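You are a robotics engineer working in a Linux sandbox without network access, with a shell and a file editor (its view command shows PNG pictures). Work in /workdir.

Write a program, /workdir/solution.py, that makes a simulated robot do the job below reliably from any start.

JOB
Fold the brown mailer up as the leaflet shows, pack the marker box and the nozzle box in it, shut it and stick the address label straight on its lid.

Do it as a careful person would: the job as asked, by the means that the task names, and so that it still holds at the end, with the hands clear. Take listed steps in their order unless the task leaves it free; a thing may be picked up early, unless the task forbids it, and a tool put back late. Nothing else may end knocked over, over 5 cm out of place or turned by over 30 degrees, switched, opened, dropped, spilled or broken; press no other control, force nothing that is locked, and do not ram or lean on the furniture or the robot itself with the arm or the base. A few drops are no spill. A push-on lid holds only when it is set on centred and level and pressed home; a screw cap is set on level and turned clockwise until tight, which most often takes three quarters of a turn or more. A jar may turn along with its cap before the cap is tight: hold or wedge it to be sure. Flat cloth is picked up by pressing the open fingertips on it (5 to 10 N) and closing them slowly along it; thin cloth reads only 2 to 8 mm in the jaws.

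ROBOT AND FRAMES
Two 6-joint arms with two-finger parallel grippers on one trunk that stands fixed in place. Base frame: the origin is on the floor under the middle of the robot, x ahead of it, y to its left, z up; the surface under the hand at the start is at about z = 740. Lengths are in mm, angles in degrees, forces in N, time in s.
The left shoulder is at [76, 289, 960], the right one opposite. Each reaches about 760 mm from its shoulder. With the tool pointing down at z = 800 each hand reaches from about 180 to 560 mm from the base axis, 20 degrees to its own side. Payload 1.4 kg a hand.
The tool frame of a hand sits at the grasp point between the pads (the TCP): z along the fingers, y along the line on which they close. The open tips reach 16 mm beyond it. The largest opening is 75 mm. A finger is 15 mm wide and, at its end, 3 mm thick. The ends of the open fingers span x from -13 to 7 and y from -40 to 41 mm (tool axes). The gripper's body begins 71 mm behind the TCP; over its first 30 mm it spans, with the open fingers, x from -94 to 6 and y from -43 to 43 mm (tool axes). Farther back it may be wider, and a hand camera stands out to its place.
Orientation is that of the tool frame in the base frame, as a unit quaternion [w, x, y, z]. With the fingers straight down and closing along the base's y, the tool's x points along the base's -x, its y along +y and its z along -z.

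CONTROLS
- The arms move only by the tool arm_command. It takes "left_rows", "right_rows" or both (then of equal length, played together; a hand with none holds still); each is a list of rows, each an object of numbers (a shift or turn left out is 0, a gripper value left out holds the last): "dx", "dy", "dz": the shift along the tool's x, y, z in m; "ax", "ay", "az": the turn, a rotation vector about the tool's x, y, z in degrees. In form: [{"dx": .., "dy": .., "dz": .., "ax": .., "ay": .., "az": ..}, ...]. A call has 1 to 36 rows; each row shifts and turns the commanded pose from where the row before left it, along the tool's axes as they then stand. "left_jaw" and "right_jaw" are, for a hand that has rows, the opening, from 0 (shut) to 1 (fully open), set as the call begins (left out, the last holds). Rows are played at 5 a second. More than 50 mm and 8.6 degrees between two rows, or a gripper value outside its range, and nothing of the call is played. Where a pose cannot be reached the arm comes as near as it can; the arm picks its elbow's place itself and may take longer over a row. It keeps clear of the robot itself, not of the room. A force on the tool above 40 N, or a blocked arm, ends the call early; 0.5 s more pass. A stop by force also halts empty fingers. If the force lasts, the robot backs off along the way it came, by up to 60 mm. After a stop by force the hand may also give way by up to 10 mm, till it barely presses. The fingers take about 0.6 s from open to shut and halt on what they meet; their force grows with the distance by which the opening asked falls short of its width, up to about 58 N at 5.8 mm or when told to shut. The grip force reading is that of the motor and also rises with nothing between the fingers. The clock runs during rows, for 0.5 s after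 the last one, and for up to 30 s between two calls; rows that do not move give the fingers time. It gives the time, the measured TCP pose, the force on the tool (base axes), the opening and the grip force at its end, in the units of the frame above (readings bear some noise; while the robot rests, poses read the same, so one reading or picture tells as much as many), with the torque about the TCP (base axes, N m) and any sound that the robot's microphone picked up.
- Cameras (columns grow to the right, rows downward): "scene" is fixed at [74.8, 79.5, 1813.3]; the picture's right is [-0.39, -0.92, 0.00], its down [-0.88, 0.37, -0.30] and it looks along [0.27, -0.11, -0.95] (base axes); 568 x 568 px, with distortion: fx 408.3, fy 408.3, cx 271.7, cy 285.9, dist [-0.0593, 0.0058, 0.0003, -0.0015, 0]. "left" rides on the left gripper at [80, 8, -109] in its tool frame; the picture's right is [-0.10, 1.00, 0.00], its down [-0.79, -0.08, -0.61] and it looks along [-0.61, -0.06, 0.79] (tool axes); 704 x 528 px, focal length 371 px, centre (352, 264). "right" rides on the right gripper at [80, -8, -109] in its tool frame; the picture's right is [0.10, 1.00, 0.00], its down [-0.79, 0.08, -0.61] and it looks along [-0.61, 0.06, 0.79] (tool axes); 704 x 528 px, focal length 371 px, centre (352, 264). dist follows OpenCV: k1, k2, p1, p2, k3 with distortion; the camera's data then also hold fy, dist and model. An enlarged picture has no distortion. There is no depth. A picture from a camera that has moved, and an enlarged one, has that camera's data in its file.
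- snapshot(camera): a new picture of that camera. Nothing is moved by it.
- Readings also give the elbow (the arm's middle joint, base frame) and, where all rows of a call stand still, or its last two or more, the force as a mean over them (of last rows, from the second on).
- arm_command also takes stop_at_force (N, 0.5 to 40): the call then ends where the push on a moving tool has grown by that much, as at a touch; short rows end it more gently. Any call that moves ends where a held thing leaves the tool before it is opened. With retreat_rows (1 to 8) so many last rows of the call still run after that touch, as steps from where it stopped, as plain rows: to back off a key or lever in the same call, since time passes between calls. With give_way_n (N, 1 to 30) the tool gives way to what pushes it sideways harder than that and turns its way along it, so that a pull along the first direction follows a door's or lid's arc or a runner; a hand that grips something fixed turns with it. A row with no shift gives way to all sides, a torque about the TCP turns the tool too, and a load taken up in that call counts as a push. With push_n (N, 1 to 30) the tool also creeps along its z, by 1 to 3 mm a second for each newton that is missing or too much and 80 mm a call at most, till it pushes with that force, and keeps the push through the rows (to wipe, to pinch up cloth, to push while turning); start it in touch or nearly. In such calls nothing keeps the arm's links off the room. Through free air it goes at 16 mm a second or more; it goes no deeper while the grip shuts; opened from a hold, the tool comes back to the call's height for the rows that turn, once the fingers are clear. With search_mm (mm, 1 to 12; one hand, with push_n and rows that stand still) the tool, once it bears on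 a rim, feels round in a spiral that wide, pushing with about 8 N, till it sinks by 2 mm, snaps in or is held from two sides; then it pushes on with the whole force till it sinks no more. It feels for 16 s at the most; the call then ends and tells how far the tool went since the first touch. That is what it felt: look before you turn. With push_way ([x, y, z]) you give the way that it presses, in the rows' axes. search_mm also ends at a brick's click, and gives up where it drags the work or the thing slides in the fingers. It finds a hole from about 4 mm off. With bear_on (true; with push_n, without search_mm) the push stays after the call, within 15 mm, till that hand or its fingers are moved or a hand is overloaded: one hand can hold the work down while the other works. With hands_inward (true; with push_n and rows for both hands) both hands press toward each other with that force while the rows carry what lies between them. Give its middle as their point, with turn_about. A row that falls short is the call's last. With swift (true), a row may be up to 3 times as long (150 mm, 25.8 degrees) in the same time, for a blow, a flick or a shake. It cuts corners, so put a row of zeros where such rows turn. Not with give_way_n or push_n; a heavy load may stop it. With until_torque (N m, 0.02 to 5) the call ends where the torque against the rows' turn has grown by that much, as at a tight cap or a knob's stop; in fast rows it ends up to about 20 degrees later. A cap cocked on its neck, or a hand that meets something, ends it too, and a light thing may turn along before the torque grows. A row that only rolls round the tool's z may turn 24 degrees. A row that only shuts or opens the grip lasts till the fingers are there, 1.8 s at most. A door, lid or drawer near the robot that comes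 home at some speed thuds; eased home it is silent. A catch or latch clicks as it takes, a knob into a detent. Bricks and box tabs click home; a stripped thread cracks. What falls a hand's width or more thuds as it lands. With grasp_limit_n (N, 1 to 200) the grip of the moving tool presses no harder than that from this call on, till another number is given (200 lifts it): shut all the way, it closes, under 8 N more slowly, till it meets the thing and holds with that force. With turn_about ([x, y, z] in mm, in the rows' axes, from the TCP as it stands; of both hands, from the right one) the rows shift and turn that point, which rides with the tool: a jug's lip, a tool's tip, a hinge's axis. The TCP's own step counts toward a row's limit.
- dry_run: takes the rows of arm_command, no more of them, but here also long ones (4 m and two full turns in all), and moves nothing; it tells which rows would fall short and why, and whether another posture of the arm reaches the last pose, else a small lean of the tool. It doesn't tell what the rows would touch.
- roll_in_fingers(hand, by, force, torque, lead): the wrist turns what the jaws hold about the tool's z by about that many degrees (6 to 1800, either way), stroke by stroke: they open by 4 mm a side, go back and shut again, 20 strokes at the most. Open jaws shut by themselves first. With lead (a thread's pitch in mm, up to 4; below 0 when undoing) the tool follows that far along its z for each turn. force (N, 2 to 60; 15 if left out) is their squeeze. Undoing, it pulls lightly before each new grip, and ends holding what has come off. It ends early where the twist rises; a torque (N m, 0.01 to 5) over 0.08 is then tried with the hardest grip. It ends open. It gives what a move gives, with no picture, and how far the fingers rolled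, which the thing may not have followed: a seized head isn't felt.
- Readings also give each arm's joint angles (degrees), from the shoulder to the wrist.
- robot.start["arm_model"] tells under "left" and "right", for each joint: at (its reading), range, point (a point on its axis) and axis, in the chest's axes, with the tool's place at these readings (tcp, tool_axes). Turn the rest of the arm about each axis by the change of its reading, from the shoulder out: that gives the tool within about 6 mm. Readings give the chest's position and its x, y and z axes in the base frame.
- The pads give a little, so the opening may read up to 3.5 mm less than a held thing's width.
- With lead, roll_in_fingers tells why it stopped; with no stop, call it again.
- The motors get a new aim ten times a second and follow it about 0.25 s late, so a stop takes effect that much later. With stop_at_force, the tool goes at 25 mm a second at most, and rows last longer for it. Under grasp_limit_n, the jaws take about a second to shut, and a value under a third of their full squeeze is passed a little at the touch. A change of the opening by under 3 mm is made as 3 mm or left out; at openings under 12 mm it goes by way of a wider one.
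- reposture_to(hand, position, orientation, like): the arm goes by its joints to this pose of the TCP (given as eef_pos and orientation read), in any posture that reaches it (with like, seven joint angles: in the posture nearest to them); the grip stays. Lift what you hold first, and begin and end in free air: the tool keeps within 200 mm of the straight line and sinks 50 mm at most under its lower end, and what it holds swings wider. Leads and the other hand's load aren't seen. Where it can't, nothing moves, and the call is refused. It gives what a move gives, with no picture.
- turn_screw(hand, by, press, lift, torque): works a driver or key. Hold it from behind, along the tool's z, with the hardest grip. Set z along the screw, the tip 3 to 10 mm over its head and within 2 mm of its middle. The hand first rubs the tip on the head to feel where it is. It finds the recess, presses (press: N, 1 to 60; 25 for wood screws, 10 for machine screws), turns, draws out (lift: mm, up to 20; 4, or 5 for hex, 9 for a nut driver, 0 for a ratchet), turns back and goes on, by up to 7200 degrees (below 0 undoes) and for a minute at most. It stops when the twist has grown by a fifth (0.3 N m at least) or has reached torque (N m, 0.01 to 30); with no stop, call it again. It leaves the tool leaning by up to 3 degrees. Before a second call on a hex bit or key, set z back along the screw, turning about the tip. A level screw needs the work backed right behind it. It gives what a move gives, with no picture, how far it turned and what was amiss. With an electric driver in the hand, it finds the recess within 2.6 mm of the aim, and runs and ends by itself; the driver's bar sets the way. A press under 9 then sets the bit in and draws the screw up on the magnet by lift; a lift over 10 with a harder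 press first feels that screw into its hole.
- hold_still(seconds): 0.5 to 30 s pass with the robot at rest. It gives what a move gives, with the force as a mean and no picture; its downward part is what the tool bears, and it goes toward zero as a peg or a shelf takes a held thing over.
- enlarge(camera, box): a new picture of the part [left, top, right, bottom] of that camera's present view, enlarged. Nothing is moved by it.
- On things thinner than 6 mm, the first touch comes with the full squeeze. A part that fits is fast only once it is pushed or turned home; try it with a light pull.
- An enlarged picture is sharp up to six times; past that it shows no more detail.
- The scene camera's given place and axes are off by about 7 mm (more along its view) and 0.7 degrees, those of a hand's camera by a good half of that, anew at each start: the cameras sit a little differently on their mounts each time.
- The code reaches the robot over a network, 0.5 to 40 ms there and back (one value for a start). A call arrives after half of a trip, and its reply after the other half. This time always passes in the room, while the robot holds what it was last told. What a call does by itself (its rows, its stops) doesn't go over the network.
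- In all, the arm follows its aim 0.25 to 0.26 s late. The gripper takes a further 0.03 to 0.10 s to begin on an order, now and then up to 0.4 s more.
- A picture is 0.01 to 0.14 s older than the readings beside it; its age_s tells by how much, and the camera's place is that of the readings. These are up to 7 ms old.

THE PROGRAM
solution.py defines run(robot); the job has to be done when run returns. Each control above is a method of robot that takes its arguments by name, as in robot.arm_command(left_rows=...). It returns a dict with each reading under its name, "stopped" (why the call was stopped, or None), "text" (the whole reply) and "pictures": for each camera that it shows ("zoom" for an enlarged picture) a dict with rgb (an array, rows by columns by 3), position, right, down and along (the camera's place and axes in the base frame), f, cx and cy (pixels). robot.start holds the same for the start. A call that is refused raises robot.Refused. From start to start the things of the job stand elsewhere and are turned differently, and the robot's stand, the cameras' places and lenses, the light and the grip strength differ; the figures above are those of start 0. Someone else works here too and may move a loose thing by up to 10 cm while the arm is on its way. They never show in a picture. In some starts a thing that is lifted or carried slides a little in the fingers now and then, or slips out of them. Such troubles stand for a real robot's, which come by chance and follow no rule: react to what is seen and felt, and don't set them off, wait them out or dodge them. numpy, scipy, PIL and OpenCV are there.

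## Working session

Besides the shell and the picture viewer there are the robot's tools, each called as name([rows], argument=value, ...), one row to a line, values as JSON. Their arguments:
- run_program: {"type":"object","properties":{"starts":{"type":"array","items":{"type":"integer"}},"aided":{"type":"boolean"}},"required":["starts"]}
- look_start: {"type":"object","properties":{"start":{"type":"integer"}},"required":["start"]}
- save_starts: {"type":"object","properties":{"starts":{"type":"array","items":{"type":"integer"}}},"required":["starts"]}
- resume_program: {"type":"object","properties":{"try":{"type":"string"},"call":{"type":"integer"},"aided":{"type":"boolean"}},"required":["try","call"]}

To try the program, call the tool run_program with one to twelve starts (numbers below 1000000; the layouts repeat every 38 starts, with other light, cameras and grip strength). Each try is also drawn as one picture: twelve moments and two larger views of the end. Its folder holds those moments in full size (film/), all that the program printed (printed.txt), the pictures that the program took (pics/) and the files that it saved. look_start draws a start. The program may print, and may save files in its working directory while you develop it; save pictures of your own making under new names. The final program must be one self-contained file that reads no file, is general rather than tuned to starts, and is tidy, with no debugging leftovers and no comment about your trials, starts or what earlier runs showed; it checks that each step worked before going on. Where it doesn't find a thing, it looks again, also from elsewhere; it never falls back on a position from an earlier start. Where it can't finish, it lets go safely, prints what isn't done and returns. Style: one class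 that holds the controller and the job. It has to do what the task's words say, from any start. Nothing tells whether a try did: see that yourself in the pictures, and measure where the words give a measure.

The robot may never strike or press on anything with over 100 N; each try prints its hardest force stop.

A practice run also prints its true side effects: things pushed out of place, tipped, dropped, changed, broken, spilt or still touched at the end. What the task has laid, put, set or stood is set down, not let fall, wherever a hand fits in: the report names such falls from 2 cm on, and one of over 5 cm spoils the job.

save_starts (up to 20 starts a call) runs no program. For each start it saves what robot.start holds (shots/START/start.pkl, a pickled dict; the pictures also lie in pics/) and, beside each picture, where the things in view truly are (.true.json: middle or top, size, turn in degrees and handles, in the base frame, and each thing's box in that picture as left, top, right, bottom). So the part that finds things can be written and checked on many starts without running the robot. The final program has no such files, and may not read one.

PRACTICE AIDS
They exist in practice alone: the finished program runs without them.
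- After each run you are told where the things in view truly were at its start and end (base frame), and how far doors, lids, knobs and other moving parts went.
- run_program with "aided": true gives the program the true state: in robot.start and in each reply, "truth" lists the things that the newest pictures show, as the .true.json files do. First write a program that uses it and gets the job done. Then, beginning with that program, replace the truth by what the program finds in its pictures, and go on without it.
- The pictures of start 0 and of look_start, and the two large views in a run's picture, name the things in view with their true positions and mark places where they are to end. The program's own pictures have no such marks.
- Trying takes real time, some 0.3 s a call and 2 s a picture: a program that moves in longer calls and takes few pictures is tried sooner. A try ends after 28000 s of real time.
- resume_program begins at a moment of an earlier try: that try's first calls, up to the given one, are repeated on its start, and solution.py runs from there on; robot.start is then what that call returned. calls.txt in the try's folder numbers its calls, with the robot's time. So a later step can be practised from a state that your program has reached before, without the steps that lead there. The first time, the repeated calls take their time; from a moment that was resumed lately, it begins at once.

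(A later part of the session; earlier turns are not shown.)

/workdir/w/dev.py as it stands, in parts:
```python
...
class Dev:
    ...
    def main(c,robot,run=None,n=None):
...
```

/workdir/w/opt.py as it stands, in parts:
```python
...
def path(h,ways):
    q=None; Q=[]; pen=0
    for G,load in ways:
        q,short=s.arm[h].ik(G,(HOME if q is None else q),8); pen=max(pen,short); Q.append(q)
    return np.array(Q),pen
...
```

```bash
cd /workdir && cat > solution.py <<'EOF'
import os; os.environ['OPENBLAS_NUM_THREADS']='1'
import sys; sys.path.insert(0,'/workdir/w')
from job import *
from dev import *
cv2.setNumThreads(1)
class J(Dev,Job): verbose=True; limit=3600; until=None
def run(robot): J.main(robot)
EOF
wc -l w/*.py; cat w/geo.py
```

```text
  289 w/ctl.py
  122 w/dev.py
  319 w/eye.py
  298 w/geo.py
  158 w/job.py
   34 w/label.py
  181 w/lid.py
  289 w/ops.py
   32 w/opt.py
   51 w/stub.py
 1773 total
import copy
import re
from itertools import islice
from types import SimpleNamespace

import cv2
import numpy as np
from scipy.ndimage import map_coordinates
from scipy.spatial.transform import Rotation

X, Y, Z = np.eye(3)
O = np.zeros(3)
FREE = np.zeros(6)                               # no force and no moment
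HANDS = ('left', 'right')
SIDE = {'left': -1, 'right': 1}
OTHER = {'left': 'right', 'right': 'left'}
TABLE = 740.
MID = 1.4                                        # half the card's thickness
STIFF = np.array([80, 80, 80, 10, 10, 10.])      # joint stiffness, N m / rad
DEAD = np.array([.39, .75, .55, .38, .38, .36])  # how far the joints lag by friction and play, degrees
PLAY = np.array([.15, 0, 0, 0, 0, 0])            # the part of that lag which the readings do not show
LEAD = 11.5, 115                                 # an arm counts as blocked if a joint, or its tool, is led by much more
HOME = np.array([0, 30, 90, 40, 90, 0.])


# ---- geometry (mm, degrees)

def unit(v):
    v = np.asarray(v, float)
    return v / np.linalg.norm(v, axis=-1, keepdims=True)


def rot(v):
    """Rotation matrix of a rotation vector."""
    return cv2.Rodrigues(np.radians(np.asarray(v, float)))[0]


def rotvec(R):
    return np.degrees(Rotation.from_matrix(R).as_rotvec())


def pose(p, R=np.eye(3)):
    M = np.eye(4)
    M[:3, :3], M[:3, 3] = R, p
    return M


def nudge(d):
    """The pose of a shift d[:3] and a turn d[3:6]."""
    return pose(d[:3], rot(d[3:6]))


def flat(x, y, yaw, z=TABLE):
    return pose([x, y, z], rot(Z * yaw))


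def yaw_of(M):
    return np.degrees(np.arctan2(M[1, 0], M[0, 0]))


def inv(M):
    return pose(-M[:3, 3] @ M[:3, :3], M[:3, :3].T)


def put(M, P):
    """Points P of the frame M, in that frame's parent."""
    return np.asarray(P, float) @ M[:3, :3].T + M[:3, 3]


def between(A, B, t):
    return pose(A[:3, 3] + (B[:3, 3] - A[:3, 3]) * t, A[:3, :3] @ rot(t * rotvec(A[:3, :3].T @ B[:3, :3])))


def gap(A, B):
    return np.linalg.norm(A[:3, 3] - B[:3, 3]), np.linalg.norm(rotvec(A[:3, :3].T @ B[:3, :3]))


def frame(z, x):
    z = unit(z)
    x = unit(x - z * (x @ z))
    return np.c_[x, np.cross(z, x), z]


def tilt(camera, *leans):
    """Fingers down with the camera toward `camera`, then swung (toward, degrees) by each lean in turn."""
    R = frame(-Z, camera)
    for toward, degrees in leans:
        R = rot(unit(np.cross(-Z, toward)) * degrees) @ R
    return R


def heading(degrees):
    return rot(Z * degrees) @ X


def swung(u, angle, along, inward=0.):
    """A vector in a flap that points along u when flat and is raised by `angle`."""
    c, s = np.cos(np.radians(angle)), np.sin(np.radians(angle))
    return along * (u * c + Z * s) + inward * (Z * c - u * s)


def box_gap(centres, radii, box):
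    """Least distance from spheres (last axis) to a box given as (pose, half sizes)."""
    M, half = box
    d = np.abs((centres - M[:3, 3]) @ M[:3, :3]) - half
    return (np.linalg.norm(np.maximum(d, 0), axis=-1) + np.minimum(d.max(-1), 0) - radii).min(-1)


# ---- an arm; its tool frame is taken at the fingertips

TIP = pose([0, 0, 16.])
FINGER_ENDS = np.array([[5.7, -39.5, -1.3], [5.7, 39.5, -1.3]])
FINGERS = slice(13, 29)                          # among the spheres of bulk()
PLATFORM = pose([0, 0, 820]), np.array([160, 440, 74])


def arm_of(model, chest):
    used = [0, 1, 3, 4, 5, 6]
    points = put(chest, np.array(model['point'])[used])
    axes = unit(model['axis'][:2] + model['axis'][3:]) @ chest[:3, :3].T
    U, _, V = np.linalg.svd(np.array(model['tool_axes']).T)
    twists = np.zeros((6, 4, 4))
    for W, p, a in zip(twists, points, axes):
        W[:3, :3], W[:3, 3] = np.cross(np.eye(3), a), np.cross(p, a)
    return SimpleNamespace(zero=np.array(model['at'])[used], range=np.array(model['range'])[used], points=points,
                           axes=axes, twists=twists, tool=chest @ pose(model['tcp'], U @ V) @ TIP)


def chain(arm, q):
    """Tool pose, and a point and the direction of each joint's axis; q may hold many postures."""
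    a = np.radians(q - arm.zero)[..., None, None]
    M = np.eye(4) + np.sin(a) * arm.twists + (1 - np.cos(a)) * (arm.twists @ arm.twists)
    for i in range(1, 6):
        M[..., i, :, :] = M[..., i - 1, :, :] @ M[..., i, :, :]
    R = M[..., :3, :3]
    return M[..., 5, :, :] @ arm.tool, (R @ arm.points[..., None])[..., 0] + M[..., :3, 3], (R @ arm.axes[..., None])[..., 0]


def fk(arm, q):
    return chain(arm, q)[0]


def ik(arm, G, q, margin=4):
    """The posture nearest to q for the tool pose G, and how far it falls short."""
    weight = np.array([1, 1, 1, 3, 3, 3.])
    for _ in range(50):
        M, P, A = chain(arm, q)
        e = np.r_[G[:3, 3] - M[:3, 3], rotvec(G[:3, :3] @ M[:3, :3].T)] * weight
        if np.abs(e).max() < .03:
            break
        J = np.r_[np.radians(np.cross(A, M[:3, 3] - P)).T, A.T] * weight[:, None]
        step = np.linalg.solve(J.T @ J + .1 * np.eye(6), J.T @ e)
        last, q = q, np.clip(q + step * min(1, 20 / np.abs(step).max()), arm.range[:, 0] + margin, arm.range[:, 1] - margin)
        if np.abs(q - last).max() < 1e-3:
            break
    return q, np.linalg.norm(e)


def yielding(arm, q, load):
    """How far the soft joints give way under a force and moment (N, N mm) at the fingertips, and that as a share of LEAD."""
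    M, P, A = chain(arm, q)
    levers = np.cross(A, M[:3, 3] - P)
    give = (levers @ load[:3] + A @ load[3:]) / 1000 / STIFF
    return np.degrees(give), max(np.degrees(np.abs(give).max()) / LEAD[0], np.linalg.norm(give @ levers) / LEAD[1])


def bulk(arm, q, jaw):
    """Centres and radii of spheres that fill the hand, the wrist, the forearm and the upper arm."""
    M, P, A = chain(arm, q)
    wide = max(33, jaw / 2 + 17)
    hand = [(x, y, -92, 16) for x in (-78, -44, -10) for y in (-wide, 0, wide)]
    hand += [(-44, 0, -130, 33), (-44, 0, -170, 35), (85, 0, -133, 22), (45, 0, -115, 12)]
    finger = ((0, 1, -6, 6), (-6, 2, -20, 9), (-2, 4, -38, 8), (-23, 4, -38, 8),
              (-5, 9, -58, 11), (-26, 9, -58, 11), (-45, 9, -58, 11), (-70, 12, -70, 13))
    hand = np.array(hand + [(x, g * (jaw / 2 + y), z, r) for g in (-1, 1) for x, y, z, r in finger], float)
    shoulder, elbow, wrist = P[..., 1:2, :], P[..., 2:3, :], P[..., 3:4, :]
    motor = A[..., 4:5, :] * np.sign(arm.axes[4] @ (arm.points[4] - arm.points[5]))
    steps = np.linspace(0, 1, 5)[:, None]
    centres = [hand[:, :3] @ np.swapaxes(M[..., :3, :3], -1, -2) + M[..., None, :3, 3], P[..., 4:5, :] + motor * np.array([[12], [40]]),
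               wrist + (elbow - wrist) * steps, elbow + (shoulder - elbow) * steps[1:4]]
    return np.concatenate(centres, -2), np.r_[hand[:, 3], 36, 36, 45, 40, 40, 45, 50, 45, 40, 40]


# ---- the things

def slab(outline, low, high, step=5):
    """A flat body: its corners, its bounding box, and points along its lower and upper rim with their directions."""
    corners = np.array([[(x, y, z) for x, y in outline] for z in (low, high)], float)
    sides = np.roll(corners[0], -1, 0) - corners[0]
    counts = (np.linalg.norm(sides, axis=1) / step).astype(int)
    rim = np.array([a + side * (i + .5) / n for a, side, n in zip(corners[0], sides, counts) for i in range(n)])
    least, most = corners.min((0, 1)), corners.max((0, 1))
    return SimpleNamespace(corners=corners.reshape(-1, 3), centre=pose((least + most) / 2), half=(most - least) / 2,
                           rim=np.array([rim, rim + (high - low) * Z]), along=np.repeat(unit(sides), counts, 0))


def block(x, y, z, step=4):
    return slab([(x / 2, -y / 2), (x / 2, y / 2), (-x / 2, y / 2), (-x / 2, -y / 2)], -z / 2, z / 2, step)


def blank():
    """The mailer's panels. X runs to the right and Y toward the lid, from the middle of the bottom's underside."""
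    def panel(parent, hinge, out, outline):
        return SimpleNamespace(parent=parent, out=out, hinge=out * hinge + MID * Z, **vars(slab(outline, 0, 2 * MID)))

    def whole(half):
        return half + [(-x, y) for x, y in half[::-1]]

    panels = {'bottom': panel(None, 0, X, whole([(93.2, -56.4), (93.2, 56.4)])),
              'front wall': panel('bottom', 56.4, -Y, whole([(3, -111), (9, -115), (12, -121.2), (89.9, -121.2), (89.9, -56.4)])),
              'back wall': panel('bottom', 56.4, Y, whole([(89.9, 56.4), (89.9, 121.5)])),
              'lid': panel('back wall', 121.5, Y, whole([(82.3, 121.5), (82.3, 231)])),
              'tuck flap': panel('lid', 231, Y, whole([(77.5, 231), (77.5, 272), (75.5, 280), (72, 285), (65, 290), (57, 291)]))}
    ear = [(89.9, 59.5), (138, 59.5), (142, 64), (142, 103), (117, 117.5), (89.9, 119)]
    inner = [(228, 17), (230.7, 21), (230.7, 38), (228, 42), (228, 51), (165.1, 53.7)]
    sides = {'front ear': ('front wall', 89.9, [(x, -y) for x, y in ear]),
             'back ear': ('back wall', 89.9, ear),
             'outer wall': ('bottom', 93.2, [(93.2, -57.3), (158.3, -57.3), (158.3, 57.3), (93.2, 57.3)]),
             'wall top': ('outer wall', 158.3, [(158.3, -54), (165.1, -53.7), (165.1, 53.7), (158.3, 54)]),
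             'inner wall': ('wall top', 165.1, inner + [(x, -y) for x, y in inner[::-1]]),
             'wing': ('lid', 82.3, [(82.3, 125), (96, 128), (108, 135), (120, 146), (129, 157), (138, 171), (138, 205), (82.3, 225.5)])}
    for side, g in SIDE.items():
        for name, (parent, hinge, outline) in sides.items():
            parent = f'{side} {parent}' if parent in sides else parent
            panels[f'{side} {name}'] = panel(parent, hinge, g * X, [(g * x, y) for x, y in outline])
    return panels


PANELS = blank()
BOXES = ('marker box', 'nozzle box')
# Each other thing: the height of its frame, and its bodies in that frame.
SHAPES = {'marker box': (TABLE + 18, [(np.eye(4), block(135, 48, 20))]),
          'nozzle box': (TABLE + 18, [(np.eye(4), block(75, 46, 20))]),
          'board': (TABLE + 4, [(np.eye(4), block(220, 170, 8))]),
          'label': (TABLE + 75, [(np.eye(4), block(50, 85, .2, 2))]),
          'feeder': (TABLE + 75, [(pose([0, 41, -38]), block(120, 118, 74))]),
          'leaflet': (TABLE, [(pose([0, 80, 133], rot(X * 59)), block(420, 310, 4, 12)), (pose([0, 95, 2]), block(420, 190, 4, 12))])}


def folded(M, angles):
    """The frame of each panel, for a mailer at M with these hinge angles."""
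    frames = {None: M}
    for name, panel in PANELS.items():
        R = rot(np.array([panel.out[1], -panel.out[0], 0]) * angles.get(name, 0))
        frames[name] = frames[panel.parent] @ pose(panel.hinge - R @ panel.hinge, R)
    del frames[None]
    return frames


def bodies(name, M, angles=None):
    """The (frame, slab) pairs that make up a thing at M."""
    if name == 'mailer':
        return [(F, PANELS[n]) for n, F in folded(M, angles).items()]
    return [(M @ F, body) for F, body in SHAPES[name][1]]


def corners_of(parts):
    return np.concatenate([put(F, body.corners) for F, body in parts])


def rims_of(parts):
    return np.concatenate([put(F, body.rim) for F, body in parts], 1)


# ---- pictures

def project(view, P):
    """Pixels of points, and pixels per mm at each."""
    Q = (P - view.C[:3, 3]) @ view.C[:3, :3]
    scale = view.f / np.maximum(Q[..., 2], 10)
    return Q[..., :2] * scale[..., None] + view.centre, scale


def sample(image, u, outside=0):
    return map_coordinates(image, [u[..., 1], u[..., 0]], order=1, cval=outside)


def silhouette(shape, parts, pixels):
    mask = np.zeros(shape, 'u1')
    for F, body in parts:
        hull = cv2.convexHull((np.clip(pixels(put(F, body.corners)), -2e4, 2e4) * 8).round().astype('i4'))
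        cv2.fillConvexPoly(mask, hull, 1, shift=3)
    return mask


def likeness(rgb, name, whole=True):
    """How much each pixel looks like the thing: about 1 on it, 0 round it. A box's black end only counts if `whole`."""
    r, g, b = cv2.GaussianBlur(rgb.astype('f4'), (0, 0), .8).transpose(2, 0, 1)
    light, pale = r + g + b + 40, np.minimum(np.minimum(r, g), b) - 90
    red, yellow = (r - g) / light, (g - b) / light
    if name in ('mailer', 'board'):
        return np.clip(np.minimum(red + yellow, 4 * yellow + .06) / .16, -.6, 1.25)
    if name == 'label':
        return np.clip(pale / 110, -.3, 1.3)
    if name == 'leaflet':
        return np.clip(pale / 50, 0, 1) * np.clip(np.minimum(2.2 - red / .022, 1.2 + red / .012), 0, 1)
    colour = np.minimum((red - .12) / .07, (yellow - .06) / .06) if name == 'marker box' else (-red - .07) / .07
    return np.clip(np.maximum(colour, (3.4 - 5 * light / np.median(light)) * whole), 0, 1)
```

```bash
cd /workdir && cat w/ctl.py
```

```text
from geo import *


class Ctl:
    def __init__(self, robot):
        self.robot, self.reading, self.heard = robot, robot.start, ''
        self.dry = None                                          # in a rehearsal: what may be touched, and the least room so far
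        chest = pose(self.reading['chest position'], np.array(self.reading['chest axes']).T)
        self.arm = {h: arm_of(self.reading['arm_model'][h], chest) for h in HANDS}
        self.offset = {h: np.zeros(6) for h in HANDS}            # what the joint readings lack
        self.stand = np.eye(4)                                   # how the trunk truly stands
        self.mount = {c: np.zeros(6) for c in (*HANDS, 'scene')}  # error in the pose of each camera
        self.jaw = {h: 75. for h in HANDS}
        self.aim, self.sent, self.goal, self.way, self.load = {}, {}, {}, {}, {}
        self.adrift = {h: False for h in HANDS}
        for h in HANDS:
            self.anchor(h)
        self.lens = {c: self.view(c, self.reading['pictures'][c]) for c in self.mount}
        self.where, self.angles = {}, {n: 0. for n in PANELS}
        self.locked, self.packed, self.labelled, self.shifted = (), (), False, False
        self.peeled = None                                       # the grip in which the right hand holds the label
        self.table = 160, 1100                                   # its front and back edge
        self.random = np.random.default_rng(0)

    # ---- readings

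    @property
    def M(self):
        return self.where['mailer']

    def call(self, name, **arguments):
        try:
            reply = getattr(self.robot, name)(**arguments)
        except self.robot.Refused as refusal:
            raise RuntimeError(f'the robot refused: {refusal}') from None
        if 'left_eef_pos' in reply:
            self.reading = reply
            self.heard += ' '.join(re.findall(r'heard: (.*)', reply['text']))
        return reply

    def expect(self, fact, trouble):
        if not (fact or self.dry):
            raise RuntimeError(trouble)

    def read(self, h):
        w, *v = self.reading[h + '_orientation']
        return pose(self.reading[h + '_eef_pos'], Rotation.from_quat([*v, w]).as_matrix()) @ TIP

    def joints(self, h):
        if self.dry:
            return self.goal[h]
        return ik(self.arm[h], self.read(h), np.delete(self.reading[h + '_joint angles'], 2), -5)[0] - PLAY * self.way[h]

    def tool(self, h, q=None):
        """Where the fingertips truly are at these joint readings (the present ones if left out)."""
        return self.stand @ fk(self.arm[h], (self.joints(h) if q is None else q) + self.offset[h])

    def meant(self, h):
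        """The pose that the hand was last sent to, in the mailer's frame."""
        return inv(self.M) @ self.tool(h, self.goal[h])

    def at(self, h):
        return inv(self.M) @ self.tool(h)

    def lag(self, h):
        return (self.meant(h) - self.at(h))[:3, 3]

    def anchor(self, h):
        self.aim[h], self.way[h], self.load[h] = self.read(h), np.zeros(6), FREE
        self.goal[h] = self.sent[h] = self.joints(h)

    # ---- planning

    def solve(self, h, G, q=None):
        """Joint readings that put the fingertips at G, or None."""
        for seed in (self.goal[h], HOME) if q is None else (q,):
            q, short = ik(self.arm[h], inv(self.stand) @ G, seed + self.offset[h])
            if short < 3:
                return q - self.offset[h]
        return None

    def spheres(self, h, q, jaw):
        centres, radii = bulk(self.arm[h], q + self.offset[h], jaw)
        return put(self.stand, centres), radii

    def parts(self, *names):
        return [part for name in names if name in self.where for part in bodies(name, self.where[name], self.angles)]

    def apart(self, h, centres, radii, postures):
        """Free room between spheres of an arm and the rest of the robot, its other arm being as `postures` say."""
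        g = OTHER[h]
        others, sizes = self.spheres(g, postures[g], self.jaw[g])
        room = (np.linalg.norm(centres[..., None, :] - others, axis=-1) - sizes - radii[:, None]).min((-1, -2))
        return np.minimum(room + 10 * (postures is self.sent), box_gap(centres, radii, PLATFORM))

    def clearance(self, h, q, jaw, touching=()):
        """Free room round the arm in each posture; `touching` names what it may come close to, or its 'fingers'."""
        centres, radii = self.spheres(h, q, jaw)
        if 'fingers' in touching:
            centres, radii = np.delete(centres, FINGERS, -2), np.delete(radii, FINGERS)
        room = self.apart(h, centres, radii, self.goal)
        if 'table' not in touching:
            room = np.minimum(room, (centres[..., 2] - radii).min(-1) - TABLE)
        for box in self.obstacles(touching):
            room = np.minimum(room, box_gap(centres, radii, box))
        return room

    def obstacles(self, but):
        return [(F @ body.centre, body.half) for F, body in self.parts(*(name for name in self.where if name not in but))]

    def rehearse(self, M, touching, action, *arguments):
        """The least room that the arms would have for an action with the mailer at M; nothing moves."""
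        ghost = copy.copy(self)
        for name in ('where', 'angles', 'goal', 'sent', 'way', 'load', 'jaw'):
            setattr(ghost, name, dict(getattr(self, name)))
        ghost.where['mailer'], ghost.dry = M, SimpleNamespace(touching=('mailer', 'table', *touching), room=99)
        try:
            getattr(ghost, action)(*arguments)
        except RuntimeError:
            return -99
        return ghost.dry.room

    def route(self, h, end, jaw, touching=()):
        """Postures from the present one to `end` that keep clear of everything known."""
        start = self.goal[h]
        need = min(20, *(self.clearance(h, np.array([start, end]), jaw, touching) - 2))
        t = np.linspace(0, 1, 31)
        bumps = np.sin(np.pi * t[:, None] * [1, 2, 3])
        line = start + t[:, None] * (end - start)
        wanted = np.minimum(20, need + 150 * np.minimum(t, 1 - t))
        if (self.clearance(h, line, jaw, touching) > wanted - 1).all():
            return line
        low, high = self.arm[h].range.T + np.array([[3], [-3]]) - self.offset[h]
        best = np.zeros((3, 6))
        for attempt in range(40):
            tries = best + self.random.normal(size=(24, 3, 6)) * np.array([[12], [7], [4]]) * self.random.random((24, 1, 1))
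            tries[0] = best
            paths = np.clip(line + bumps @ tries, np.minimum(low, line), np.maximum(high, line))
            lack = np.maximum(wanted - self.clearance(h, paths, jaw, touching), 0)
            pick = np.argmin(lack.sum(1) + lack.max(1) + .02 * np.abs(tries).sum((1, 2)))
            best = tries[pick]
            if lack[pick].max() < (1 if attempt < 25 else 8):
                return paths[pick]
        raise RuntimeError(f'no clear way for the {h} hand')

    # ---- moving

    def place(self, p, R, force=O, moment=O):
        """A waypoint given in the mailer's frame: fingertip pose, and the force and moment to exert there."""
        return self.M @ pose(p, R), np.r_[self.M[:3, :3] @ force, self.M[:3, :3] @ moment]

    def rows(self, h, poses):
        """Rows that take the hand's aim through the poses, and for each row the pose that it heads for."""
        rows, heads = [], []
        for k, B in enumerate(poses):
            A = self.aim[h]
            far, turn = gap(A @ inv(TIP), B @ inv(TIP))
            n = int(max(far / 44, turn / 8)) + 1
            if len(rows) + n > 36:
                break
            for i in range(1, n + 1):
                G = between(A, B, i / n)
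                D = TIP @ inv(self.aim[h]) @ G @ inv(TIP)
                rows.append(dict(zip(('dx', 'dy', 'dz', 'ax', 'ay', 'az'), map(float, [*D[:3, 3] / 1000, *rotvec(D[:3, :3])]))))
                heads.append(k)
                self.aim[h] = G
        return rows, heads

    def play(self, h, postures, **options):
        """Sends the hand through the postures. A flap that parts from the fingers only interrupts it."""
        if self.dry:
            self.sent[h] = postures[-1]
            return
        poses, g = list(fk(self.arm[h], np.array(postures))), OTHER[h]
        for _ in range(12):
            rows, heads = self.rows(h, poses)
            reply = self.call('arm_command', **{h + '_rows': rows, h + '_jaw': self.jaw[h] / 75}, **options)
            stopped = reply['stopped'] or ''
            if 'left the tool' in stopped:
                held = self.aim[g]
                for hand in HANDS:
                    self.aim[hand], self.adrift[hand] = self.read(hand), True
                self.call('arm_command', **{g + '_rows': self.rows(g, [held])[0]})
                row = re.search(r'row (\d+)', stopped)
                poses = poses[heads[min(int(row[1]), len(heads)) - 1] if row else 0:]
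            elif stopped or 'out of reach' in reply['text']:
                break
            else:
                poses = poses[heads[-1] + 1:]
                if not poses:
                    self.sent[h] = postures[-1]
                    return
        for hand in HANDS if stopped else (h,):
            self.anchor(hand)
            self.adrift[hand] = True
        raise RuntimeError(f"the {h} arm was stopped: {stopped or 'out of reach'}")

    def follow(self, h, path, firm=False, **options):
        """Plays (posture, load) pairs, leading each joint by what the load and its friction hold back.
        If `firm`, the lead against friction keeps its direction, so that a hand that presses on something goes on pressing."""
        arm, postures = self.arm[h], []
        gives, strain = map(np.array, zip(*(yielding(arm, q, load) for q, load in [(self.goal[h], self.load[h]), *path])))
        last, *leads = np.array([self.goal[h], *(q for q, _ in path)]) + gives / np.maximum(strain, 1)[:, None]
        for lead in leads:
            self.way[h] = np.clip(self.way[h] + (lead - last) / .1 * (not firm), -1, 1)
            postures.append(lead + DEAD * self.way[h])
            last = lead
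        self.goal[h], self.load[h] = path[-1]
        if self.dry:
            self.dry.room = min(self.dry.room, self.clearance(h, np.array([q for q, _ in path]), self.jaw[h], self.dry.touching).min(),
                                self.apart(h, *self.spheres(h, np.array(postures), self.jaw[h]), self.sent).min(), 100 * (1.2 - strain.max()))
        self.play(h, postures, **options)

    def move(self, h, waypoints, step=20, turn=6, **options):
        """Straight lines through the waypoints, at most `step` mm and `turn` degrees a row."""
        q, load, path = self.goal[h], self.load[h], []
        A = self.tool(h, q)
        for B, wanted in waypoints:
            far, angle = gap(A, B)
            change = np.linalg.norm((wanted - load) * [1, 1, 1, .01, .01, .01])
            n = int(max(far / step, angle / turn, change / step * 5) - .01) + 1
            for i in range(1, n + 1):
                q = self.solve(h, between(A, B, i / n), q)
                if q is None:
                    raise RuntimeError(f'the {h} hand cannot reach {B[:3, 3].round()}')
                path.append((q, load + (wanted - load) * i / n))
            A, load = B, wanted
        self.follow(h, path, **options)

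    def travel(self, h, waypoint, jaw=None, touching=()):
        """Goes to a pose through free air, round whatever is in the way."""
        end = self.solve(h, waypoint[0])
        if end is None:
            raise RuntimeError(f'the {h} hand cannot reach {waypoint[0][:3, 3].round()}')
        jaw = self.jaw[h] if jaw is None else jaw
        path = np.array([end, end]) if self.dry else self.route(h, end, max(jaw, self.jaw[h]), touching)
        run = np.r_[0, np.cumsum(np.abs(np.diff(path, axis=0) * [1.5, 1.3, 1.3, 1, 1, .8]).max(1))] + np.linspace(0, 1e-6, len(path))
        marks = np.linspace(0, run[-1], int(run[-1] / 6) + 2)[1:]
        self.jaw[h] = jaw
        self.follow(h, [(q, FREE) for q in np.array([np.interp(marks, run, joint) for joint in path.T]).T])
        if self.adrift[h] and not self.dry:
            self.realign(h)

    def realign(self, h):
        """After a stop the robot's aim is not quite known: names it outright."""
        G = self.aim[h] @ inv(TIP)
        self.call('reposture_to', hand=h, position=G[:3, 3].tolist(), orientation=np.roll(Rotation.from_matrix(G[:3, :3]).as_quat(), 1).tolist())
        self.adrift[h] = False

    def grip(self, h, jaw, limit=200):
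        self.jaw[h] = jaw
        self.play(h, [self.sent[h]] * 4, grasp_limit_n=limit)
        return self.reading[h + '_width']

    def settle(self, h, within=1.):
        """Nudges the joints past their friction till the fingertips are where they were sent."""
        for _ in range(4):
            q = self.joints(h)
            if gap(self.tool(h, q), self.tool(h, self.goal[h]))[0] < within:
                return
            error = self.goal[h] - q
            moving = np.abs(error) > .04
            taut = (self.sent[h] - q) * np.sign(error) > .7 * DEAD
            self.way[h] = np.where(moving, np.sign(error), self.way[h])
            self.play(h, [np.where(moving, np.where(taut, self.sent[h] + error, self.goal[h] + .8 * DEAD * np.sign(error)), self.sent[h])])

    def wait(self, seconds):
        if not self.dry:
            self.call('hold_still', seconds=seconds)

    def lift(self, h, by=40, way=Z):
        """Takes the load off, then draws the hand away."""
        G = self.meant(h)
        self.move(h, [self.place(G[:3, 3] + way * d, G[:3, :3]) for d in (2, by)])

    def park(self, h):
        """Takes the hand out of the way, farther where it would hide the mailer from the scene camera."""
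        g, eye = SIDE[h], self.lens['scene'].C[:3, 3]
        x, y = self.M[:2, 3] if 'mailer' in self.where else (400, 0)
        rays = unit(np.array([(x + a, y + b, TABLE + 30) for a in range(-100, 201, 50) for b in range(-150, 151, 50)]) - eye)
        options = []
        for cost, p, camera in ((0, [290, -g * 400, 930], [-1, -g * .7, 0]), (.1, [120, -g * 520, 960], [-1, g * .3, 0])):
            G = pose(p, tilt(unit(camera)))
            centres, radii = self.spheres(h, self.solve(h, G, HOME), 75)
            hidden = (np.linalg.norm(np.cross((centres - eye)[:, None], rays), axis=-1) < 1.2 * radii[:, None]).any(0)
            options.append((cost + hidden.mean(), G))
        G = min(options, key=lambda option: option[0])[1]
        if gap(G, self.tool(h, self.goal[h]))[0] > 30:
            self.travel(h, (G, FREE), 0 if self.peeled and h == 'right' else 75)
```

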